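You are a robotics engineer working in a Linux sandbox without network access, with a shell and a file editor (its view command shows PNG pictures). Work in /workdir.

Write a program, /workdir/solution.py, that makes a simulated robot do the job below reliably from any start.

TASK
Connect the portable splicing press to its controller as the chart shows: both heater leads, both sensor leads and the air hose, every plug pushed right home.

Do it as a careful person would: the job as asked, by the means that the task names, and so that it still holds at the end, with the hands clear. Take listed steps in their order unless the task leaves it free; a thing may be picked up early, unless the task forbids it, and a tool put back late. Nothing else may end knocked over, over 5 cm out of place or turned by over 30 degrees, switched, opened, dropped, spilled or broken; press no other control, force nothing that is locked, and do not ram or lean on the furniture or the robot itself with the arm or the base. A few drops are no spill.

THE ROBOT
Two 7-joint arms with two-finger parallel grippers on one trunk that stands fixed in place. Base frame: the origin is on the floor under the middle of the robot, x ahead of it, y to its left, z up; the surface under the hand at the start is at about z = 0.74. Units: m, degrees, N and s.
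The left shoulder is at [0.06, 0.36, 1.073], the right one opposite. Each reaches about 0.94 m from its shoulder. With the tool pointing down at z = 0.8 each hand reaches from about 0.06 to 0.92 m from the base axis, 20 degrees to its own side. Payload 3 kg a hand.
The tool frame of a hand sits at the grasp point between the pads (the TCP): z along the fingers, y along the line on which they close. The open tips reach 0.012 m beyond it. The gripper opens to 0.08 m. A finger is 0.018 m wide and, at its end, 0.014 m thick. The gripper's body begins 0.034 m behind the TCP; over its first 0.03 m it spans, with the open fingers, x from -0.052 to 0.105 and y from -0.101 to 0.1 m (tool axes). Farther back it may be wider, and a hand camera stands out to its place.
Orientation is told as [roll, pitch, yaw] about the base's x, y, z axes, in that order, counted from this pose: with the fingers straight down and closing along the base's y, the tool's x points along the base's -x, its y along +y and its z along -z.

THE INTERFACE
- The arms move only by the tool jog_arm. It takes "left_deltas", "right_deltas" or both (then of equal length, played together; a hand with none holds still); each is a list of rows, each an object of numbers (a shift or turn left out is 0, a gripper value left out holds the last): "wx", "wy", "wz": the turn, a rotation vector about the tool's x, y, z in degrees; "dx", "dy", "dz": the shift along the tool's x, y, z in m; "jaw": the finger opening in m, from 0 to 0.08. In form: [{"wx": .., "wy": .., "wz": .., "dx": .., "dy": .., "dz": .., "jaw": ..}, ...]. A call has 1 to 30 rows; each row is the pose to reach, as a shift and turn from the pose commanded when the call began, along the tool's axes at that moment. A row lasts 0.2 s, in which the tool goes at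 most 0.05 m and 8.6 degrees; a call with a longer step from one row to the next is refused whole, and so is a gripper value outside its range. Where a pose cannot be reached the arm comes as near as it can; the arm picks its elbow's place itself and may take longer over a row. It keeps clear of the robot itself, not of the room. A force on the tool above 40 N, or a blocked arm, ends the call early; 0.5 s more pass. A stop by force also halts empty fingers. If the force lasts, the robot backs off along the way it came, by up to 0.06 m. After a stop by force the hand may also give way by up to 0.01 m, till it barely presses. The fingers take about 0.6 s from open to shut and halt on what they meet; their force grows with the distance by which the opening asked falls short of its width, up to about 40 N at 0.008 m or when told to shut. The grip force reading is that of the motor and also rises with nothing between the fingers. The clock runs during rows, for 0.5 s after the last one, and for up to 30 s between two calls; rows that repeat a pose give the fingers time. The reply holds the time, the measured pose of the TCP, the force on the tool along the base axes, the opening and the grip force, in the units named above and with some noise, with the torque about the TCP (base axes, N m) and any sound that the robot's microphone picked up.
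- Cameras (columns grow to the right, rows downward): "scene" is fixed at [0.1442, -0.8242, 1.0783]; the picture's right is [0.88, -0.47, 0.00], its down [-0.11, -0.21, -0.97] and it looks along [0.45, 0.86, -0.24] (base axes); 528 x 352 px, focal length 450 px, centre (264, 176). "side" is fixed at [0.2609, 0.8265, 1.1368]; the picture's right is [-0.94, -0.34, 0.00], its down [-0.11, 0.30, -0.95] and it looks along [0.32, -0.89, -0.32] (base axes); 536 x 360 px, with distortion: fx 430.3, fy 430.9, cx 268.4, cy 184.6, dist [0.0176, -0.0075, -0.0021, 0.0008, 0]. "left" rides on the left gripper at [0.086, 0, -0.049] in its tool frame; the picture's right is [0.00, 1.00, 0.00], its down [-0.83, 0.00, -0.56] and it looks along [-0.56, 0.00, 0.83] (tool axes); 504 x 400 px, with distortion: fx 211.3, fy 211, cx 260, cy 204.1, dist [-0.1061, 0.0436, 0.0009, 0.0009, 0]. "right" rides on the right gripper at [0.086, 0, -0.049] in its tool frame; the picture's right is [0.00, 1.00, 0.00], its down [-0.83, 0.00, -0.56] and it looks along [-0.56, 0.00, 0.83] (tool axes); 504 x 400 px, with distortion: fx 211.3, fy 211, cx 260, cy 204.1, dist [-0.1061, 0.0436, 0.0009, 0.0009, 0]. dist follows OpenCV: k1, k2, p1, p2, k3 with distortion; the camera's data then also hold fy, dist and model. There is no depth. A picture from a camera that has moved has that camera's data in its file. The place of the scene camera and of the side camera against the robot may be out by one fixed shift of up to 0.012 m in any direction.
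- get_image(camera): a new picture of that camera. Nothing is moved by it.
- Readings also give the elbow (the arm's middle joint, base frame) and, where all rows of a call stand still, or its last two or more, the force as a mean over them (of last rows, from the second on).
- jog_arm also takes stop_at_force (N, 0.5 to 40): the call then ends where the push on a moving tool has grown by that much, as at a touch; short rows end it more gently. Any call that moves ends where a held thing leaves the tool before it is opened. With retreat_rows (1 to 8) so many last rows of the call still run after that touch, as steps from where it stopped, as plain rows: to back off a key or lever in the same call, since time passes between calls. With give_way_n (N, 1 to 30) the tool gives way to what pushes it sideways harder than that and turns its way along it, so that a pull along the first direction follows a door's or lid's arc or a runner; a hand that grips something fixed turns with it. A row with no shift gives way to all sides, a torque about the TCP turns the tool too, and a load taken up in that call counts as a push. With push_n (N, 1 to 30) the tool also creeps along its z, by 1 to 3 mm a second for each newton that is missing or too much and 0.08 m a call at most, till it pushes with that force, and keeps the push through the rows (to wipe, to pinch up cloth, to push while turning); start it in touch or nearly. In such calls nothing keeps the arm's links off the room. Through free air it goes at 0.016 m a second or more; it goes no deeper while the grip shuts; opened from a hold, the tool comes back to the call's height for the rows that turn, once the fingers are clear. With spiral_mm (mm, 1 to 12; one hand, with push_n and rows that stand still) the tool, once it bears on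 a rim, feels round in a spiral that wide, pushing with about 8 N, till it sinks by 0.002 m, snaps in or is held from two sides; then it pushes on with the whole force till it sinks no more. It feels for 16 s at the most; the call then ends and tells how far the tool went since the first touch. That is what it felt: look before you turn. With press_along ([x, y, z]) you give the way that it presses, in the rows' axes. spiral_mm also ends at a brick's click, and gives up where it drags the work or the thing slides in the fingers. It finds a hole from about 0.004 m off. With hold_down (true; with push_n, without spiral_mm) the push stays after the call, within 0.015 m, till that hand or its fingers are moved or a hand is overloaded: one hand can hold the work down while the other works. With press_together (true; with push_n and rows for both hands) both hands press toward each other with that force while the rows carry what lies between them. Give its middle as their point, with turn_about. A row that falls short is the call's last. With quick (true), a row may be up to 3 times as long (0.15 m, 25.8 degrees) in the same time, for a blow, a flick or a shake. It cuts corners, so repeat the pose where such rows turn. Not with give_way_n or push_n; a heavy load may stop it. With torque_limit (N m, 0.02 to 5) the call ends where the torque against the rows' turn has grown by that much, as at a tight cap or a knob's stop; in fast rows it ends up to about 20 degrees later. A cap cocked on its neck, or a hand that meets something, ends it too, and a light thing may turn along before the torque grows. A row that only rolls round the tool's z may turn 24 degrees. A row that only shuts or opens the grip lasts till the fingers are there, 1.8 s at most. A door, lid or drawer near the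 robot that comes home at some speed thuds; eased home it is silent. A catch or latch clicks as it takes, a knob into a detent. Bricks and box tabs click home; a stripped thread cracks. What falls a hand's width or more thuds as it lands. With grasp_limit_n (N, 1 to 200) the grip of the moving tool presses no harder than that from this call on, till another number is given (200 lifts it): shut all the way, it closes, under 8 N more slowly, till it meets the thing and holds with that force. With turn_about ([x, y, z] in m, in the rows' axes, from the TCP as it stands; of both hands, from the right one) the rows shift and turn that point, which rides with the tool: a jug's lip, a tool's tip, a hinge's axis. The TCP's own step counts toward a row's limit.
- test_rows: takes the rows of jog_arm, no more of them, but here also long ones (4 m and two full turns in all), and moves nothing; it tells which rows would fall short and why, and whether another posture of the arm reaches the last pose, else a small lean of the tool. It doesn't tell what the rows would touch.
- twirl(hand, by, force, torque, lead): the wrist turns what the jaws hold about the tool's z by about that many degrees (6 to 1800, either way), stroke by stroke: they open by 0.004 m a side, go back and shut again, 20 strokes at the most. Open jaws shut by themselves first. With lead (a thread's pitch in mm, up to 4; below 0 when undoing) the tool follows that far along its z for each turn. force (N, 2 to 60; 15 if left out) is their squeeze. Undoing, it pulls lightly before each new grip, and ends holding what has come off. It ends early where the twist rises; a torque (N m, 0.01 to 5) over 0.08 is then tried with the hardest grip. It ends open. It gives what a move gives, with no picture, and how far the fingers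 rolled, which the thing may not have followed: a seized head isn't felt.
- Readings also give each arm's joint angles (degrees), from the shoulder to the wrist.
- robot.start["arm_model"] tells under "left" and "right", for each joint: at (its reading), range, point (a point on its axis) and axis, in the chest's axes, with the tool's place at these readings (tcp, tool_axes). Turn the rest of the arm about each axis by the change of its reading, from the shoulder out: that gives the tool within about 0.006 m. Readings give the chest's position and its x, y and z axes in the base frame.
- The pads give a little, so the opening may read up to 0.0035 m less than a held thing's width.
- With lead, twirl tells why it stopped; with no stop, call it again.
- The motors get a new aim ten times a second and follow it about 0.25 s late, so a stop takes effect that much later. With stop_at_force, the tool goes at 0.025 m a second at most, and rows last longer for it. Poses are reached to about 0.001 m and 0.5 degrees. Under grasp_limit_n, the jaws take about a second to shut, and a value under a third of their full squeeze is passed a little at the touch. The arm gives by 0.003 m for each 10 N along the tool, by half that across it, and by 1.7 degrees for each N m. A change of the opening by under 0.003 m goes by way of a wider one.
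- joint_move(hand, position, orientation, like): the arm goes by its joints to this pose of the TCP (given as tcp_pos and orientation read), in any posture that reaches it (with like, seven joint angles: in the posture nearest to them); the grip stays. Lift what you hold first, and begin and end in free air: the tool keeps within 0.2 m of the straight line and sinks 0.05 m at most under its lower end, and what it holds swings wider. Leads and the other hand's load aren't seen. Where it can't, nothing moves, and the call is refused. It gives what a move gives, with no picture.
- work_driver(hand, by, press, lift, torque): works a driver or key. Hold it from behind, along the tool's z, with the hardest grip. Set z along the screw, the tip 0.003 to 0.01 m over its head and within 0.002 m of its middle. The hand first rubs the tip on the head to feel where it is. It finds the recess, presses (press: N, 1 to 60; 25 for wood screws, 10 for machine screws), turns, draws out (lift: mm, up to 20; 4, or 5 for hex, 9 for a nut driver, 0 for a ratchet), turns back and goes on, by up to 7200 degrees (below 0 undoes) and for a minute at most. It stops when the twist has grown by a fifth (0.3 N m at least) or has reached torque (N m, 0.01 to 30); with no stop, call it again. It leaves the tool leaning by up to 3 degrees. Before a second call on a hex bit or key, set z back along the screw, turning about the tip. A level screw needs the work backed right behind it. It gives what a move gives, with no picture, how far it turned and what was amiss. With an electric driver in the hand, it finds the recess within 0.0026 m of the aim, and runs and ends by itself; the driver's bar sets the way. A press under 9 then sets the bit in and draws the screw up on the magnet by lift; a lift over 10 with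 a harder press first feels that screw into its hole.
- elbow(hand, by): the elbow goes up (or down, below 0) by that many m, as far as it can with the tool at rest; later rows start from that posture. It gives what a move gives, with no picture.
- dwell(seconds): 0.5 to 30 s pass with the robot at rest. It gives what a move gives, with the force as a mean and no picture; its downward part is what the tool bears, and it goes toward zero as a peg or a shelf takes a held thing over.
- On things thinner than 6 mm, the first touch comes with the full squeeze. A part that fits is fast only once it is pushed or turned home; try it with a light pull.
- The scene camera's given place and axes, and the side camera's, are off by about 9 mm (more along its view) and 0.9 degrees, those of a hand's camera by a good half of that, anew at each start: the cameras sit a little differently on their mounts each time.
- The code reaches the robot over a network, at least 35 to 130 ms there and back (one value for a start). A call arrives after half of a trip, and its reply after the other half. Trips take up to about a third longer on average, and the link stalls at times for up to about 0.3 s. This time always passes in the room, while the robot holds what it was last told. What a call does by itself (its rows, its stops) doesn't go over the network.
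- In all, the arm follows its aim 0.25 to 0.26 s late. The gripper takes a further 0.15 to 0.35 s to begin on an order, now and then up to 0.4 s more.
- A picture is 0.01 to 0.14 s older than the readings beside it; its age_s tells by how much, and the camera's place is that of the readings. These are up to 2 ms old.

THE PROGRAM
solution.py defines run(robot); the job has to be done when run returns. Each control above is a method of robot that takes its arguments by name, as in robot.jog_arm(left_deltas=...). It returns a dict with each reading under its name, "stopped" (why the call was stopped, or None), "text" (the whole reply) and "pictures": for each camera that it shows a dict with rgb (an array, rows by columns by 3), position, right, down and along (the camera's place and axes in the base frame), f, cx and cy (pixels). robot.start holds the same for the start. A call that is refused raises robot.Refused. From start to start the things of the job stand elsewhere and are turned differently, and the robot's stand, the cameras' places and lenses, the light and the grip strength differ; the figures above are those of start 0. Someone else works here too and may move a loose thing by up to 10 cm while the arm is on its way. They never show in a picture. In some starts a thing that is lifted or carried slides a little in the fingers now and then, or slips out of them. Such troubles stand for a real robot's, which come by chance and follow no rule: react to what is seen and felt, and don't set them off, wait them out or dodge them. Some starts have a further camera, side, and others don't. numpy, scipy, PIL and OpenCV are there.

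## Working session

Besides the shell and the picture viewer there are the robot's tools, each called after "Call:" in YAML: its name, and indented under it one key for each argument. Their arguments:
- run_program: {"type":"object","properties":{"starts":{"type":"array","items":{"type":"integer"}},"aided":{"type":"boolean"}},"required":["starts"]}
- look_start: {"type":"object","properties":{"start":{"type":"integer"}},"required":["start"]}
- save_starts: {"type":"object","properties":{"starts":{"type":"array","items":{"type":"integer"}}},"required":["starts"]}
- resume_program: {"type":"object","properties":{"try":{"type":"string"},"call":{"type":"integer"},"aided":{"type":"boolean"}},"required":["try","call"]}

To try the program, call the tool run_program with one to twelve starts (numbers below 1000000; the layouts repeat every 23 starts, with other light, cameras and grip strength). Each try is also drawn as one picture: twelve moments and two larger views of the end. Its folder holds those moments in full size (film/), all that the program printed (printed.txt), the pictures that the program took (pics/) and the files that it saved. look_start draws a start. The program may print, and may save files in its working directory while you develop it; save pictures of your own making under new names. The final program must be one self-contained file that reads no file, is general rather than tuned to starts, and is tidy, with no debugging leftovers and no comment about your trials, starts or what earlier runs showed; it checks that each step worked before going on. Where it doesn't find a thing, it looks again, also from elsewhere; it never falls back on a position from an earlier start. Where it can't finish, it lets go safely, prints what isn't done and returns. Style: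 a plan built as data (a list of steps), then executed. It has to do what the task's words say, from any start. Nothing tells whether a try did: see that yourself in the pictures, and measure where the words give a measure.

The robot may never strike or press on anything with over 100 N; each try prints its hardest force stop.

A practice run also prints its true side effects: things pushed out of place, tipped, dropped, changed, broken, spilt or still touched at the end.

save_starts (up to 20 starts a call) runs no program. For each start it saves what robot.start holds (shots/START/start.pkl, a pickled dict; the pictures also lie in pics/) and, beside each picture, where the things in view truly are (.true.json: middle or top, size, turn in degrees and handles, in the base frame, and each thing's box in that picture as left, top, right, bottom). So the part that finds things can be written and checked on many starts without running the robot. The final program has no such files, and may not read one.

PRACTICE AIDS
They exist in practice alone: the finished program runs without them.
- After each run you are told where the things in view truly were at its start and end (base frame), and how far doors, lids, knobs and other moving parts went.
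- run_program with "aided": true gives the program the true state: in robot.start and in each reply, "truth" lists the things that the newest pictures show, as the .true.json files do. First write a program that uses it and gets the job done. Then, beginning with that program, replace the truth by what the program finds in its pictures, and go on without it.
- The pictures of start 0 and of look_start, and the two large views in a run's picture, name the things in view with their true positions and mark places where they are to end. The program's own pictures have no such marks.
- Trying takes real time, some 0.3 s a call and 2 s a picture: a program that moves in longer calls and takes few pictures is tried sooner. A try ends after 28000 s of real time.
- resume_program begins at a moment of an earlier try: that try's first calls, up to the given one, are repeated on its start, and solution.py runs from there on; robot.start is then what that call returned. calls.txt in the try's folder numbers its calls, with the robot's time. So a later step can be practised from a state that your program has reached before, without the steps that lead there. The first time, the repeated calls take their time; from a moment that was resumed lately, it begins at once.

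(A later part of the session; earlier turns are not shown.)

Call:
run_program:
  starts: [50,70,72,78,81,44,85,88,91,73,94,100]
  aided: true

```text
start 50: the program ran to its end; ended at 1028 s after 525 calls; force stops 0; side effects: none; picture: runs/024_start50/film.png
truly, at the start (base frame, m): red heater lead middle [0.708, 0.141, 0.746]; red heater plug middle [0.698, 0.435, 0.75], turned -1.0 degrees; red heater plug middle [0.672, -0.147, 0.75], turned 163.0 degrees; black heater lead middle [0.585, 0.086, 0.745]; black heater plug middle [0.605, 0.381, 0.75], turned -5.0 degrees; black heater plug middle [0.595, -0.21, 0.75], turned -171.0 degrees; blue air hose middle [0.721, -0.002, 0.747]; blue air plug middle [0.712, 0.29, 0.748], turned -170.0 degrees; blue air plug middle [0.684, -0.291, 0.748], turned -13.0 degrees; green sensor lead middle [0.597, 0.195, 0.743]; green sensor plug middle [0.575, 0.483, 0.747], turned -176.0 degrees; green sensor plug middle [0.62, -0.093, 0.747], turned -8.0 degrees; yellow sensor lead middle [0.673, 0.023, 0.743]; yellow sensor plug middle [0.621, 0.308, 0.747], turned 5.0 degrees; yellow sensor plug middle [0.731, -0.261, 0.747], turned 178.0 degrees; press controller middle [0.841, -0.092, 0.806], turned -86.0 degrees
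truly, at the end (base frame, m): red heater lead middle [0.703, 0.178, 0.828]; red heater plug middle [0.772, 0.357, 0.84], turned -97.0 degrees; red heater plug middle [0.811, 0.01, 0.818], turned 78.0 degrees; black heater lead middle [0.722, 0.143, 0.825]; black heater plug middle [0.765, 0.308, 0.785], turned -90.0 degrees; black heater plug middle [0.815, -0.041, 0.818], turned -160.0 degrees; blue air hose middle [0.728, 0.098, 0.841]; blue air plug middle [0.761, 0.253, 0.879], turned -93.0 degrees; blue air plug middle [0.818, -0.093, 0.815], turned 170.0 degrees; green sensor lead middle [0.717, 0.034, 0.799]; green sensor plug middle [0.754, 0.198, 0.84], turned -95.0 degrees; green sensor plug middle [0.823, -0.146, 0.815], turned 145.0 degrees; yellow sensor lead middle [0.731, -0.011, 0.808]; yellow sensor plug middle [0.748, 0.149, 0.785], turned -101.0 degrees; yellow sensor plug middle [0.826, -0.197, 0.815], turned -171.0 degrees
seated 10 pops 0 real 1774

start 70: the program ran to its end; ended at 1012 s after 501 calls; force stops 0; side effects: none; picture: runs/024_start70/film.png
truly, at the start (base frame, m): red heater lead middle [0.527, 0.011, 0.744]; red heater plug middle [0.518, 0.307, 0.75], turned 2.0 degrees; red heater plug middle [0.536, -0.285, 0.75], turned -178.0 degrees; black heater lead middle [0.445, -0.042, 0.745]; black heater plug middle [0.454, 0.254, 0.75], turned 180.0 degrees; black heater plug middle [0.467, -0.337, 0.75], turned 9.0 degrees; blue air hose middle [0.562, -0.082, 0.744]; blue air plug middle [0.556, 0.212, 0.748], turned -179.0 degrees; blue air plug middle [0.569, -0.375, 0.748], turned -179.0 degrees; green sensor lead middle [0.378, -0.114, 0.743]; green sensor plug middle [0.373, 0.179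, 0.747], turned 1.0 degrees; green sensor plug middle [0.383, -0.408, 0.747], turned -179.0 degrees; yellow sensor lead middle [0.458, -0.207, 0.743]; yellow sensor plug middle [0.49, 0.082, 0.747], turned -4.0 degrees; yellow sensor plug middle [0.429, -0.498, 0.747], turned 176.0 degrees; portable splicing press middle [0.707, 0.109, 0.824], turned -100.0 degrees
truly, at the end (base frame, m): red heater lead middle [0.597, 0.056, 0.814]; red heater plug middle [0.651, 0.225, 0.84], turned -96.0 degrees; red heater plug middle [0.718, -0.105, 0.818], turned -178.0 degrees; black heater lead middle [0.615, 0.013, 0.826]; black heater plug middle [0.643, 0.176, 0.785], turned -97.0 degrees; black heater plug middle [0.713, -0.157, 0.818], turned -168.0 degrees; blue air hose middle [0.621, -0.026, 0.838]; blue air plug middle [0.636, 0.122, 0.879], turned 69.0 degrees; blue air plug middle [0.709, -0.209, 0.815], turned 124.0 degrees; green sensor lead middle [0.61, -0.086, 0.807]; green sensor plug middle [0.626, 0.068, 0.84], turned -18.0 degrees; green sensor plug middle [0.705, -0.26, 0.815], turned 158.0 degrees; yellow sensor lead middle [0.61, -0.139, 0.793]; yellow sensor plug middle [0.617, 0.019, 0.785], turned -97.0 degrees; yellow sensor plug middle [0.7, -0.312, 0.815], turned 164.0 degrees
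seated 10 pops 0 real 1667

start 72: the program ran to its end; ended at 147 s after 80 calls; force stops 0; side effects: none; picture: runs/024_start72/film.png
truly, at the start (base frame, m): red heater lead middle [0.609, 0.083, 0.744]; red heater plug middle [0.653, 0.376, 0.75], turned -9.0 degrees; red heater plug middle [0.564, -0.21, 0.75], turned 171.0 degrees; black heater lead middle [0.539, 0.078, 0.744]; black heater plug middle [0.578, 0.371, 0.75], turned -8.0 degrees; black heater plug middle [0.502, -0.217, 0.75], turned 173.0 degrees; blue air hose middle [0.755, -0.105, 0.744]; blue air plug middle [0.69, 0.181, 0.748], turned -167.0 degrees; blue air plug middle [0.82, -0.391, 0.748], turned -167.0 degrees; green sensor lead middle [0.466, 0.024, 0.743]; green sensor plug middle [0.495, 0.316, 0.747], turned -6.0 degrees; green sensor plug middle [0.436, -0.268, 0.747], turned 174.0 degrees; yellow sensor lead middle [0.505, -0.113, 0.745]; yellow sensor plug middle [0.659, 0.112, 0.747], turned 124.0 degrees; yellow sensor plug middle [0.437, -0.393, 0.747], turned -12.0 degrees; portable splicing press middle [0.788, 0.172, 0.824], turned -92.0 degrees
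truly, at the end (base frame, m): red heater lead middle [0.609, 0.083, 0.744]; red heater plug middle [0.653, 0.376, 0.75], turned -9.0 degrees; red heater plug middle [0.564, -0.21, 0.75], turned 171.0 degrees; black heater lead middle [0.539, 0.078, 0.744]; black heater plug middle [0.578, 0.371, 0.75], turned -8.0 degrees; black heater plug middle [0.502, -0.217, 0.75], turned 173.0 degrees; blue air hose middle [0.686, -0.098, 0.746]; blue air plug middle [0.463, 0.078, 0.749], turned 11.0 degrees; blue air plug middle [0.812, -0.345, 0.749], turned 122.0 degrees; green sensor lead middle [0.462, 0.001, 0.743]; green sensor plug middle [0.491, 0.29, 0.747], turned -12.0 degrees; green sensor plug middle [0.431, -0.288, 0.747], turned 168.0 degrees; yellow sensor lead middle [0.505, -0.113, 0.744]; yellow sensor plug middle [0.658, 0.115, 0.747], turned -67.0 degrees; yellow sensor plug middle [0.433, -0.393, 0.747], turned 168.0 degrees; press controller middle [0.744, -0.146, 0.806], turned -85.0 degrees
FAILED 3 joint_move was refused: it found no way there; nothing moved
seated 0 pops 0 real 211

start 78: the program ran to its end; ended at 816 s after 388 calls; force stops 0; side effects: none; picture: runs/024_start78/film.png
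truly, at the start (base frame, m): red heater lead middle [0.671, 0.007, 0.744]; red heater plug middle [0.651, 0.303, 0.75], turned 4.0 degrees; red heater plug middle [0.692, -0.289, 0.75], turned -176.0 degrees; black heater lead middle [0.588, 0.019, 0.744]; black heater plug middle [0.56, 0.315, 0.75], turned 6.0 degrees; black heater plug middle [0.615, -0.276, 0.75], turned -175.0 degrees; blue air hose middle [0.742, -0.001, 0.744]; blue air plug middle [0.725, 0.292, 0.748], turned -177.0 degrees; blue air plug middle [0.759, -0.294, 0.748], turned -177.0 degrees; green sensor lead middle [0.558, -0.148, 0.743]; green sensor plug middle [0.541, 0.144, 0.747], turned 9.0 degrees; green sensor plug middle [0.556, -0.441, 0.747], turned 179.0 degrees; yellow sensor lead middle [0.649, -0.077, 0.743]; yellow sensor plug middle [0.62, 0.215, 0.747], turned 6.0 degrees; yellow sensor plug middle [0.676, -0.369, 0.747], turned -175.0 degrees; portable splicing press middle [0.819, 0.102, 0.824], turned -91.0 degrees
truly, at the end (base frame, m): red heater lead middle [0.728, 0.031, 0.812]; red heater plug middle [0.745, 0.208, 0.839], turned -85.0 degrees; red heater plug middle [0.865, -0.124, 0.818], turned -180.0 degrees; black heater lead middle [0.757, -0.018, 0.833]; black heater plug middle [0.744, 0.158, 0.785], turned -88.0 degrees; black heater plug middle [0.858, -0.175, 0.818], turned 161.0 degrees; blue air hose middle [0.755, -0.047, 0.833]; blue air plug middle [0.746, 0.103, 0.88], turned -87.0 degrees; blue air plug middle [0.851, -0.227, 0.815], turned 68.0 degrees; green sensor lead middle [0.75, -0.105, 0.803]; green sensor plug middle [0.745, 0.048, 0.84], turned -89.0 degrees; green sensor plug middle [0.844, -0.279, 0.815], turned 134.0 degrees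; yellow sensor lead middle [0.744, -0.156, 0.794]; yellow sensor plug middle [0.744, -0.001, 0.785], turned -90.0 degrees; yellow sensor plug middle [0.836, -0.331, 0.815], turned 151.0 degrees
seated 10 pops 0 real 1420

start 81: the program ran to its end; ended at 913 s after 432 calls; force stops 0; side effects: none; picture: runs/024_start81/film.png
truly, at the start (base frame, m): red heater lead middle [0.612, 0.122, 0.744]; red heater plug middle [0.616, 0.418, 0.75], turned 179.0 degrees; red heater plug middle [0.607, -0.175, 0.75], turned 179.0 degrees; black heater lead middle [0.446, 0.059, 0.744]; black heater plug middle [0.451, 0.355, 0.75], turned -1.0 degrees; black heater plug middle [0.44, -0.237, 0.75], turned 179.0 degrees; blue air hose middle [0.512, -0.082, 0.745]; blue air plug middle [0.567, 0.207, 0.748], turned 175.0 degrees; blue air plug middle [0.448, -0.369, 0.748], turned -11.0 degrees; green sensor lead middle [0.536, 0.052, 0.744]; green sensor plug middle [0.505, 0.341, 0.747], turned 3.0 degrees; green sensor plug middle [0.544, -0.238, 0.747], turned -179.0 degrees; yellow sensor lead middle [0.53, -0.032, 0.743]; yellow sensor plug middle [0.478, 0.251, 0.747], turned -169.0 degrees; yellow sensor plug middle [0.583, -0.314, 0.747], turned -1.0 degrees; portable splicing press middle [0.686, 0.168, 0.824], turned -85.0 degrees
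truly, at the end (base frame, m): red heater lead middle [0.576, 0.088, 0.815]; red heater plug middle [0.602, 0.266, 0.84], turned -81.0 degrees; red heater plug middle [0.707, -0.061, 0.818], turned 177.0 degrees; black heater lead middle [0.599, 0.046, 0.831]; black heater plug middle [0.606, 0.216, 0.785], turned -82.0 degrees; black heater plug middle [0.711, -0.113, 0.818], turned 169.0 degrees; blue air hose middle [0.602, 0.005, 0.832]; blue air plug middle [0.614, 0.161, 0.88], turned -68.0 degrees; blue air plug middle [0.715, -0.164, 0.815], turned 121.0 degrees; green sensor lead middle [0.619, -0.034, 0.821]; green sensor plug middle [0.618, 0.107, 0.84], turned -84.0 degrees; green sensor plug middle [0.72, -0.216, 0.815], turned 28.0 degrees; yellow sensor lead middle [0.606, -0.094, 0.793]; yellow sensor plug middle [0.623, 0.057, 0.785], turned -84.0 degrees; yellow sensor plug middle [0.723, -0.268, 0.815], turned 170.0 degrees
seated 10 pops 0 real 1527

start 44: the program ran to its end; ended at 917 s after 461 calls; force stops 0; side effects: none; picture: runs/024_start44/film.png
truly, at the start (base frame, m): red heater lead middle [0.586, 0.12, 0.746]; red heater plug middle [0.578, 0.416, 0.75], turned 1.0 degrees; red heater plug middle [0.585, -0.176, 0.75], turned -179.0 degrees; black heater lead middle [0.496, 0.123, 0.744]; black heater plug middle [0.503, 0.419, 0.75], turned -1.0 degrees; black heater plug middle [0.489, -0.174, 0.75], turned 179.0 degrees; blue air hose middle [0.652, 0.028, 0.744]; blue air plug middle [0.647, 0.322, 0.748], turned -179.0 degrees; blue air plug middle [0.657, -0.265, 0.748], turned -179.0 degrees; green sensor lead middle [0.438, 0.067, 0.743]; green sensor plug middle [0.442, 0.36, 0.747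], turned -1.0 degrees; green sensor plug middle [0.434, -0.227, 0.747], turned 179.0 degrees; yellow sensor lead middle [0.586, 0.126, 0.743]; yellow sensor plug middle [0.625, 0.417, 0.747], turned -7.0 degrees; yellow sensor plug middle [0.549, -0.165, 0.747], turned 173.0 degrees; portable splicing press middle [0.768, 0.258, 0.824], turned -102.0 degrees
truly, at the end (base frame, m): red heater lead middle [0.634, 0.216, 0.823]; red heater plug middle [0.715, 0.376, 0.84], turned -100.0 degrees; red heater plug middle [0.717, 0.027, 0.818], turned 142.0 degrees; black heater lead middle [0.653, 0.162, 0.82]; black heater plug middle [0.705, 0.327, 0.785], turned -100.0 degrees; black heater plug middle [0.719, -0.025, 0.818], turned 147.0 degrees; blue air hose middle [0.656, 0.111, 0.833]; blue air plug middle [0.697, 0.273, 0.879], turned 72.0 degrees; blue air plug middle [0.721, -0.077, 0.815], turned 127.0 degrees; green sensor lead middle [0.651, 0.069, 0.821]; green sensor plug middle [0.686, 0.219, 0.84], turned -96.0 degrees; green sensor plug middle [0.724, -0.129, 0.815], turned 140.0 degrees; yellow sensor lead middle [0.662, 0.029, 0.812]; yellow sensor plug middle [0.675, 0.17, 0.785], turned -97.0 degrees; yellow sensor plug middle [0.727, -0.181, 0.815], turned 127.0 degrees
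seated 10 pops 0 real 1646

start 85: the program ran to its end; ended at 973 s after 452 calls; force stops 0; side effects: none; picture: runs/024_start85/film.png
truly, at the start (base frame, m): red heater lead middle [0.617, 0.055, 0.747]; red heater plug middle [0.627, 0.351, 0.75], turned -2.0 degrees; red heater plug middle [0.569, -0.235, 0.75], turned 162.0 degrees; black heater lead middle [0.595, -0.074, 0.745]; black heater plug middle [0.547, 0.219, 0.75], turned -171.0 degrees; black heater plug middle [0.64, -0.367, 0.75], turned 6.0 degrees; blue air hose middle [0.73, -0.123, 0.744]; blue air plug middle [0.669, 0.164, 0.748], turned -168.0 degrees; blue air plug middle [0.791, -0.41, 0.748], turned -168.0 degrees; green sensor lead middle [0.481, 0.039, 0.743]; green sensor plug middle [0.48, 0.332, 0.747], turned 0.0 degrees; green sensor plug middle [0.482, -0.255, 0.747], turned -180.0 degrees; yellow sensor lead middle [0.589, -0.074, 0.743]; yellow sensor plug middle [0.584, 0.219, 0.747], turned 1.0 degrees; yellow sensor plug middle [0.593, -0.368, 0.747], turned -179.0 degrees; portable splicing press middle [0.818, 0.196, 0.824], turned -78.0 degrees
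truly, at the end (base frame, m): red heater lead middle [0.699, 0.116, 0.803]; red heater plug middle [0.722, 0.283, 0.839], turned -70.0 degrees; red heater plug middle [0.812, -0.022, 0.818], turned 155.0 degrees; black heater lead middle [0.731, 0.066, 0.796]; black heater plug middle [0.732, 0.234, 0.785], turned 102.0 degrees; black heater plug middle [0.804, -0.073, 0.818], turned -177.0 degrees; blue air hose middle [0.719, 0.052, 0.82]; blue air plug middle [0.747, 0.181, 0.88], turned -101.0 degrees; blue air plug middle [0.796, -0.125, 0.815], turned 160.0 degrees; green sensor lead middle [0.717, -0.02, 0.798]; green sensor plug middle [0.758, 0.127, 0.84], turned 77.0 degrees; green sensor plug middle [0.788, -0.176, 0.815], turned 158.0 degrees; yellow sensor lead middle [0.714, -0.029, 0.792]; yellow sensor plug middle [0.769, 0.079, 0.785], turned 101.0 degrees; yellow sensor plug middle [0.779, -0.227, 0.815], turned -151.0 degrees
seated 10 pops 0 real 1692

start 88: the program ran to its end; ended at 939 s after 442 calls; force stops 0; side effects: none; picture: runs/024_start88/film.png
truly, at the start (base frame, m): red heater lead middle [0.623, 0.072, 0.744]; red heater plug middle [0.606, 0.368, 0.75], turned 3.0 degrees; red heater plug middle [0.639, -0.224, 0.75], turned -177.0 degrees; black heater lead middle [0.542, -0.008, 0.744]; black heater plug middle [0.545, 0.288, 0.75], turned -1.0 degrees; black heater plug middle [0.538, -0.305, 0.75], turned 1.0 degrees; blue air hose middle [0.666, -0.051, 0.744]; blue air plug middle [0.668, 0.243, 0.748], turned 179.0 degrees; blue air plug middle [0.664, -0.344, 0.748], turned 179.0 degrees; green sensor lead middle [0.5, 0.009, 0.743]; green sensor plug middle [0.51, 0.302, 0.747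], turned -3.0 degrees; green sensor plug middle [0.488, -0.282, 0.747], turned -176.0 degrees; yellow sensor lead middle [0.506, -0.121, 0.743]; yellow sensor plug middle [0.48, 0.168, 0.747], turned -5.0 degrees; yellow sensor plug middle [0.536, -0.411, 0.747], turned -174.0 degrees; portable splicing press middle [0.795, 0.133, 0.824], turned -89.0 degrees
truly, at the end (base frame, m): red heater lead middle [0.676, 0.07, 0.813]; red heater plug middle [0.718, 0.236, 0.84], turned -85.0 degrees; red heater plug middle [0.801, -0.078, 0.818], turned 164.0 degrees; black heater lead middle [0.698, 0.022, 0.834]; black heater plug middle [0.719, 0.187, 0.785], turned -84.0 degrees; black heater plug middle [0.791, -0.129, 0.818], turned -167.0 degrees; blue air hose middle [0.699, -0.006, 0.828]; blue air plug middle [0.722, 0.132, 0.879], turned 26.0 degrees; blue air plug middle [0.781, -0.18, 0.815], turned 94.0 degrees; green sensor lead middle [0.691, -0.068, 0.803]; green sensor plug middle [0.723, 0.077, 0.84], turned -84.0 degrees; green sensor plug middle [0.771, -0.232, 0.815], turned 155.0 degrees; yellow sensor lead middle [0.676, -0.108, 0.792]; yellow sensor plug middle [0.723, 0.027, 0.785], turned -90.0 degrees; yellow sensor plug middle [0.761, -0.282, 0.815], turned 153.0 degrees
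seated 10 pops 0 real 1530

start 91: the program ran to its end; ended at 978 s after 477 calls; force stops 0; side effects: none; picture: runs/024_start91/film.png
truly, at the start (base frame, m): red heater lead middle [0.684, 0.065, 0.745]; red heater plug middle [0.685, 0.362, 0.75], turned -180.0 degrees; red heater plug middle [0.692, -0.231, 0.75], turned 1.0 degrees; black heater lead middle [0.598, 0.01, 0.744]; black heater plug middle [0.598, 0.307, 0.75], turned 0.0 degrees; black heater plug middle [0.598, -0.287, 0.75], turned -180.0 degrees; blue air hose middle [0.762, -0.109, 0.744]; blue air plug middle [0.728, 0.182, 0.748], turned -174.0 degrees; blue air plug middle [0.795, -0.401, 0.748], turned -174.0 degrees; green sensor lead middle [0.561, -0.07, 0.743]; green sensor plug middle [0.54, 0.222, 0.747], turned 4.0 degrees; green sensor plug middle [0.581, -0.363, 0.747], turned -176.0 degrees; yellow sensor lead middle [0.68, 0.016, 0.743]; yellow sensor plug middle [0.72, 0.307, 0.747], turned -6.0 degrees; yellow sensor plug middle [0.644, -0.275, 0.747], turned 173.0 degrees; portable splicing press middle [0.835, 0.151, 0.824], turned -91.0 degrees
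truly, at the end (base frame, m): red heater lead middle [0.708, 0.081, 0.818]; red heater plug middle [0.761, 0.257, 0.84], turned 94.0 degrees; red heater plug middle [0.837, -0.072, 0.818], turned 11.0 degrees; black heater lead middle [0.733, 0.037, 0.832]; black heater plug middle [0.76, 0.207, 0.785], turned -88.0 degrees; black heater plug middle [0.841, -0.125, 0.818], turned 179.0 degrees; blue air hose middle [0.749, -0.002, 0.841]; blue air plug middle [0.762, 0.152, 0.879], turned -76.0 degrees; blue air plug middle [0.845, -0.176, 0.815], turned 113.0 degrees; green sensor lead middle [0.742, -0.055, 0.806]; green sensor plug middle [0.762, 0.097, 0.84], turned 78.0 degrees; green sensor plug middle [0.849, -0.228, 0.815], turned 167.0 degrees; yellow sensor lead middle [0.767, -0.068, 0.824]; yellow sensor plug middle [0.761, 0.048, 0.785], turned -90.0 degrees; yellow sensor plug middle [0.853, -0.28, 0.815], turned 168.0 degrees
seated 10 pops 0 real 1668

start 73: the program ran to its end; ended at 1348 s after 684 calls; force stops 1, the hardest at 40 N; side effects: none; picture: runs/024_start73/film.png
truly, at the start (base frame, m): red heater lead middle [0.708, 0.141, 0.746]; red heater plug middle [0.698, 0.435, 0.75], turned -1.0 degrees; red heater plug middle [0.672, -0.147, 0.75], turned 163.0 degrees; black heater lead middle [0.585, 0.086, 0.745]; black heater plug middle [0.605, 0.381, 0.75], turned -5.0 degrees; black heater plug middle [0.595, -0.21, 0.75], turned -171.0 degrees; blue air hose middle [0.721, -0.002, 0.747]; blue air plug middle [0.712, 0.29, 0.748], turned -170.0 degrees; blue air plug middle [0.684, -0.291, 0.748], turned -13.0 degrees; green sensor lead middle [0.597, 0.195, 0.743]; green sensor plug middle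 [0.575, 0.483, 0.747], turned -176.0 degrees; green sensor plug middle [0.62, -0.093, 0.747], turned -8.0 degrees; yellow sensor lead middle [0.673, 0.023, 0.743]; yellow sensor plug middle [0.621, 0.308, 0.747], turned 5.0 degrees; yellow sensor plug middle [0.731, -0.261, 0.747], turned 178.0 degrees; portable splicing press middle [0.833, 0.244, 0.824], turned -97.0 degrees
truly, at the end (base frame, m): red heater lead middle [0.707, 0.181, 0.818]; red heater plug middle [0.772, 0.357, 0.84], turned -97.0 degrees; red heater plug middle [0.811, 0.01, 0.818], turned 101.0 degrees; black heater lead middle [0.73, 0.14, 0.826]; black heater plug middle [0.765, 0.308, 0.785], turned 75.0 degrees; black heater plug middle [0.815, -0.042, 0.818], turned -156.0 degrees; blue air hose middle [0.733, 0.1, 0.833]; blue air plug middle [0.761, 0.253, 0.88], turned -83.0 degrees; blue air plug middle [0.818, -0.093, 0.815], turned 140.0 degrees; green sensor lead middle [0.736, 0.035, 0.808]; green sensor plug middle [0.754, 0.198, 0.84], turned -9.0 degrees; green sensor plug middle [0.823, -0.145, 0.815], turned 141.0 degrees; yellow sensor lead middle [0.737, -0.009, 0.799]; yellow sensor plug middle [0.748, 0.149, 0.785], turned -98.0 degrees; yellow sensor plug middle [0.827, -0.197, 0.815], turned 170.0 degrees
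seated 10 pops 0 real 2049

start 94: the program ran to its end; ended at 1292 s after 622 calls; force stops 0; side effects: none; picture: runs/024_start94/film.png
truly, at the start (base frame, m): red heater lead middle [0.553, 0.171, 0.745]; red heater plug middle [0.568, 0.467, 0.75], turned 175.0 degrees; red heater plug middle [0.545, -0.125, 0.75], turned -3.0 degrees; black heater lead middle [0.441, 0.111, 0.745]; black heater plug middle [0.447, 0.408, 0.75], turned -1.0 degrees; black heater plug middle [0.419, -0.184, 0.75], turned 174.0 degrees; blue air hose middle [0.579, 0.097, 0.745]; blue air plug middle [0.577, 0.391, 0.748], turned -180.0 degrees; blue air plug middle [0.579, -0.197, 0.748], turned -8.0 degrees; green sensor lead middle [0.422, -0.018, 0.743]; green sensor plug middle [0.383, 0.273, 0.747], turned 8.0 degrees; green sensor plug middle [0.462, -0.308, 0.747], turned -177.0 degrees; yellow sensor lead middle [0.581, -0.06, 0.745]; yellow sensor plug middle [0.638, 0.142, 0.763], turned 65.0 degrees; yellow sensor plug middle [0.616, -0.348, 0.747], turned 6.0 degrees; press controller middle [0.697, -0.06, 0.806], turned -90.0 degrees
truly, at the end (base frame, m): red heater lead middle [0.581, 0.21, 0.807]; red heater plug middle [0.632, 0.38, 0.84], turned -83.0 degrees; red heater plug middle [0.674, 0.044, 0.818], turned 141.0 degrees; black heater lead middle [0.605, 0.163, 0.824]; black heater plug middle [0.633, 0.33, 0.785], turned 74.0 degrees; black heater plug middle [0.675, -0.008, 0.818], turned -178.0 degrees; blue air hose middle [0.6, 0.123, 0.823]; blue air plug middle [0.637, 0.275, 0.88], turned -84.0 degrees; blue air plug middle [0.675, -0.06, 0.815], turned 109.0 degrees; green sensor lead middle [0.617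, 0.048, 0.811]; green sensor plug middle [0.638, 0.22, 0.84], turned 90.0 degrees; green sensor plug middle [0.675, -0.112, 0.815], turned 137.0 degrees; yellow sensor lead middle [0.598, 0.005, 0.797]; yellow sensor plug middle [0.639, 0.17, 0.785], turned 91.0 degrees; yellow sensor plug middle [0.675, -0.165, 0.815], turned -161.0 degrees
seated 10 pops 0 real 2059

start 100: the program ran to its end; ended at 1066 s after 517 calls; force stops 0; side effects: none; picture: runs/024_start100/film.png
truly, at the start (base frame, m): red heater lead middle [0.625, 0.111, 0.744]; red heater plug middle [0.654, 0.406, 0.75], turned -6.0 degrees; red heater plug middle [0.596, -0.184, 0.75], turned 174.0 degrees; black heater lead middle [0.542, 0.001, 0.745]; black heater plug middle [0.5, 0.294, 0.75], turned -173.0 degrees; black heater plug middle [0.59, -0.291, 0.75], turned 9.0 degrees; blue air hose middle [0.631, -0.083, 0.744]; blue air plug middle [0.664, 0.208, 0.748], turned 173.0 degrees; blue air plug middle [0.597, -0.375, 0.748], turned 173.0 degrees; green sensor lead middle [0.441, 0.022, 0.743]; green sensor plug middle [0.426, 0.315, 0.747], turned 3.0 degrees; green sensor plug middle [0.456, -0.271, 0.747], turned -177.0 degrees; yellow sensor lead middle [0.546, -0.091, 0.743]; yellow sensor plug middle [0.53, 0.2, 0.747], turned -168.0 degrees; yellow sensor plug middle [0.558, -0.383, 0.747], turned -178.0 degrees; portable splicing press middle [0.764, 0.137, 0.824], turned -91.0 degrees
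truly, at the end (base frame, m): red heater lead middle [0.635, 0.07, 0.817]; red heater plug middle [0.69, 0.243, 0.84], turned -89.0 degrees; red heater plug middle [0.741, -0.097, 0.818], turned 161.0 degrees; black heater lead middle [0.657, 0.021, 0.837]; black heater plug middle [0.689, 0.193, 0.785], turned -90.0 degrees; black heater plug middle [0.737, -0.148, 0.818], turned -170.0 degrees; blue air hose middle [0.657, -0.016, 0.836]; blue air plug middle [0.69, 0.138, 0.879], turned -81.0 degrees; blue air plug middle [0.733, -0.2, 0.815], turned 104.0 degrees; green sensor lead middle [0.646, -0.072, 0.8]; green sensor plug middle [0.691, 0.084, 0.84], turned 86.0 degrees; green sensor plug middle [0.729, -0.252, 0.815], turned 152.0 degrees; yellow sensor lead middle [0.645, -0.111, 0.791]; yellow sensor plug middle [0.69, 0.034, 0.785], turned 89.0 degrees; yellow sensor plug middle [0.724, -0.304, 0.815], turned 171.0 degrees
seated 10 pops 0 real 1758
```

```bash
cd /workdir && wc -l src/*.py && python ts.py 024 220
```

```text
    97 src/base.py
    16 src/e1.py
    23 src/e2.py
    32 src/e3.py
    36 src/e4.py
    45 src/e5.py
    29 src/e6.py
     5 src/e7.py
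     9 src/e8.py
    12 src/e9.py
   240 src/p0_head.py
   194 src/p1_cam.py
   235 src/p2_plug.py
   169 src/p3_arm.py
   312 src/p4_plan.py
   522 src/p5_job.py
    43 src/x_collect.py
    89 src/z_dev.py
  2108 total
100 |28:Py Rb Sy Fy |88:Pg Lg Fg Pk |166:Pb Lb Fb Pr |247:Cr Rb Fr Fr |312:Ck Nk !miss AIR Lk !miss Nk !miss Nk Fk Cb Cg Cy
44 Py Pg |80:Pk Lb Fk |128:Pb !short Nb Fb |178:Pr Fr x Fr |257:Cr Sr Sr Fr Ck |345:Cb Lb Fb Cg Cy
50 |28:Py Sy Fy Pg |96:Pk Rb Fk |142:Pb Nb !met AIR- Nb Fb Pr |243:Cr Nr* !miss AIR- Nr Fr |375:Ck Ry Fk |418:Cb Lb Fb Cg Cy
70 |26:Py Sy Fy Pg Pk |124:Pb Sb Lb Fb Pr |226:Cr Sr Fr |276:Ck !short Sk Fk |320:Cb Nb !miss AIR- Nb !miss Rb Lb Fb Cg Cy
72 HOOK Rb HOOK Lb !look_down FAILED
73 |30:Py Sy Fy Pg |98:Pk Nb !miss AIR Rb Fk |168:Pb Nb Sb Fb Pr |262:Cr Sr Nr Nr !miss AIR- Sr 40N@334 Cr !down AIR Lr !miss Nr !miss Nr !miss AIR Lr !miss Sr Fr Ck |491:Cb Nb !miss AIR- Nb !miss Lb Lb Fb Cg |629:Cy Ly Fy
78 Py Pg Pk |114:Pb Lb Fb Pr Cr |216:Ck Cb !down AIR- Rb Fk |283:Cb Lb Fb Cg Cy
81 |26:Py Rb Sy Fy Pg Pk |136:Pb Nb !miss AIR- Cb !down Cb !short Fb |235:Pr Lr Fr Cr Ck Cb Cg Cy
85 HOOK Lb |74:Py Ny Fy Pg Pk Pb Pr Cr |257:Ck Cb !down AIR Rb Lb Ck Fk Cb Cg Cy
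88 |28:Py Sy Fy |72:Pg Ng Fg Pk |149:Pb Lb Fb Pr Cr Ck |286:Cb Nb !miss AIR- Nb !miss Lb Fb Cg Cy
91 |28:Py Rb Ny !miss AIR- Ny !miss Ry Sy Fy Pg |173:Pk Sb Lb Sk Fk |258:Pb Fb Fb Pr Cr Ck Cb Cg Cy
94 |28:Py AIR !room AIR !room Cy Fy Pg Pk |175:Pb Rb Lb Cb !down AIR- Cb Sb Fb Pr |335:Cr Lr Fr Ck |415:Cb Rb Rg Lb Sb Fb |516:Cg Ng Fg |566:Cy Ly Fy
```

```bash
cd /workdir && cat src/p3_arm.py
```

```text
# ---------------------------------------------------------------- the hand's shape

LEVEL = np.diag([-1.0, 1.0, -1.0])
CAMERA = Pose(np.array([0.086, 0, -0.049]), axes([-0.5624, 0, 0.8269], [0, 1, 0]))
OPEN = 0.08
EASY_POSTURE = (0, 10, 0, 120, 0, 55, 0)


def outline(low, high, step=0.012):
    """Points along the edges of a box."""
    lines = [np.linspace(a, b, int(np.ceil((b - a) / step)) + 1) for a, b in zip(low, high)]
    points = np.stack(np.meshgrid(*lines), axis=-1).reshape(-1, 3)
    return points[(np.isclose(points, low) | np.isclose(points, high)).sum(axis=1) >= 2]


HAND_BODY = np.array([((-0.020, -0.101, -0.060), (0.020, 0.101, -0.034)),
                      ((-0.026, -0.103, -0.088), (0.026, 0.103, -0.060)),
                      ((-0.032, -0.104, -0.100), (0.032, 0.104, -0.088)),
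                      ((-0.052, -0.020, -0.080), (-0.020, 0.020, -0.044)),
                      ((0.075, -0.014, -0.070), (0.100, 0.014, -0.044)),
                      ((-0.058, -0.078, -0.230), (0.058, 0.078, -0.105))])
FINGER = np.array([((-0.009, 0, -0.022), (0.009, 0.014, 0.012)), ((-0.011, 0.008, -0.034), (0.011, 0.026, -0.022))])


@lru_cache(maxsize=None)
def hand_shape(jaw_mm):
    """The hand as boxes in the tool frame, and points along their edges."""
    finger = FINGER + [0, jaw_mm / 2000, 0]
    boxes = np.vstack([HAND_BODY, finger, np.sort(finger * [1, -1, 1], axis=1)])
    return boxes, np.vstack([outline(low, high) for low, high in boxes])


def own_shadow(pose, jaw):
    """Boxes round the parts of the hand that its own camera sees."""
    boxes = [Box(pose, (-0.02, -0.2, -0.06), (0.03, 0.2, -0.029))]
    for side in (1, -1):
        for inner, outer, back, front in ((-0.004, 0.017, -0.014, 0.015), (0.003, 0.032, -0.04, -0.002)):
            low, high = sorted(side * (jaw / 2 + np.array([inner, outer])))
            boxes.append(Box(pose, (-0.012, low, back), (0.012, high, front)))
    return boxes


def tool_frame(facing, lean):
    """Tool axes from above, with the camera looking along facing and the fingers leaning that way."""
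    return turn(UP * facing) @ turn([0, -lean, 0]) @ LEVEL


def camera_at(eye, facing=0.0, lean=0.0):
    frame = tool_frame(facing, lean)
    return Pose(eye - frame @ CAMERA.position, frame)


def viewpoint(target, azimuth, elevation, reach, roll=0.0):
    """Tool pose that puts the target in the middle of the hand camera's picture."""
    along = heading(azimuth) * np.cos(np.radians(elevation)) - UP * np.sin(np.radians(elevation))
    frame = axes(along, np.cross(UP, heading(azimuth))) @ turn([0, 0, roll]) @ CAMERA.frame.T
    return Pose(target - reach * along - frame @ CAMERA.position, frame)


# ---------------------------------------------------------------- the robot

class Trouble(Exception):
    """Something did not turn out as planned."""


class OutOfReach(Trouble):
    """The arm fell short of its goal."""


class Met(Trouble):
    """The hand met something on its way."""


class Link:
    """The robot's controls, its latest readings and everything it has heard."""

    def __init__(self, robot):
        self.robot, self.readings, self.sounds = robot, robot.start, []

    def call(self, control, **arguments):
        try:
            reply = getattr(self.robot, control)(**arguments)
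        except self.robot.Refused as refusal:
            raise Trouble(f"{control} was refused: {refusal}")
        if "left_tcp_pos" in reply:
            self.readings = reply
        for line in re.findall(r"heard: (.*)", reply["text"]):
            self.sounds += re.findall(r"[a-z]+", line)
        return reply


class Arm:
    def __init__(self, link, hand):
        self.link, self.hand, self.mount = link, hand, np.zeros(6)
        self.outward = 1 if hand == "left" else -1

    def reading(self, name):
        return np.array(self.link.readings[f"{self.hand}_{name}"], float)

    @property
    def pose(self):
        return Pose(self.reading("tcp_pos"),
                    Rotation.from_euler("xyz", self.reading("orientation"), degrees=True).as_matrix() @ LEVEL)

    @property
    def width(self):
        return float(self.reading("gripper_width"))

    @property
    def wrist_spare(self):
        """How many degrees farther the wrist can bend back."""
        return self.reading("joint angles")[5] - self.link.robot.start["arm_model"][self.hand]["range"][5][0]

    def rows(self, poses, jaw=None):
        here, grip = self.pose, {} if jaw is None else {"jaw": float(jaw)}
        moves = [np.r_[here.local(pose.position), turn_of(here.frame.T @ pose.frame)] for pose in poses]
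        return [dict(zip(("dx", "dy", "dz", "wx", "wy", "wz"), move.tolist()), **grip) for move in moves]

    def jog(self, rows, **options):
        """Play the rows; the answer tells why they were stopped, if they were."""
        return self.link.call("jog_arm", **{f"{self.hand}_deltas": rows}, **options)["stopped"]

    def reaches(self, *waypoints):
        reply = self.link.call("test_rows", **{f"{self.hand}_deltas": self.rows(waypoints)})
        return "every row is in reach" in reply["text"]

    def play(self, poses, jaw, step, rest, **options):
        """Go through closely spaced poses, as many to a row as step allows."""
        last, picked = self.pose, []
        for pose, following in zip(poses, poses[1:] + [None]):
            if following is None or len(last.steps_to(following, step, 8)) > 1:
                picked += last.steps_to(pose, 0.048, 8.3)
                last = pose
        picked += picked[-1:] * rest
        for first in range(0, len(picked), 30):
            stopped = self.jog(self.rows(picked[first:first + 30], jaw), **options)
            if stopped:
                return stopped
        return None

    def follow(self, *waypoints, jaw=None, step=0.04, rest=0, **options):
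        poses = [self.pose]
        for waypoint in waypoints:
            poses += poses[-1].steps_to(waypoint, step, 8)
        return self.play(poses[1:], jaw, step, rest, **options)

    def settle(self, pose, within=0.0005):
        for _ in range(3):
            if distance(self.pose.position, pose.position) > within:
                self.follow(pose, rest=1)

    def unwind(self, pose):
        """Come to this pose, high in free air, with the joints far from their ends."""
        twist = abs(self.reading("joint angles") - EASY_POSTURE)[[0, 2, 4]].max()
        if twist > 40 or distance(self.pose.position, pose.position) > 0.01:
            orientation = Rotation.from_matrix(pose.frame @ LEVEL).as_euler("xyz", degrees=True)
            if self.link.call("joint_move", hand=self.hand, position=pose.position.tolist(),
                              orientation=orientation.tolist(), like=list(EASY_POSTURE))["stopped"]:
                raise Trouble("the arm met something as it changed its posture")

    def set_jaw(self, jaw):
        if self.jog([{"jaw": float(jaw)}] * 2):
            self.jog([{"jaw": float(jaw)}] * 2)

    def look(self):
        picture = self.link.call("get_image", camera=self.hand)["pictures"][self.hand]
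        return View(picture, self.hand, self.mount, own_shadow(self.pose, self.width))
```

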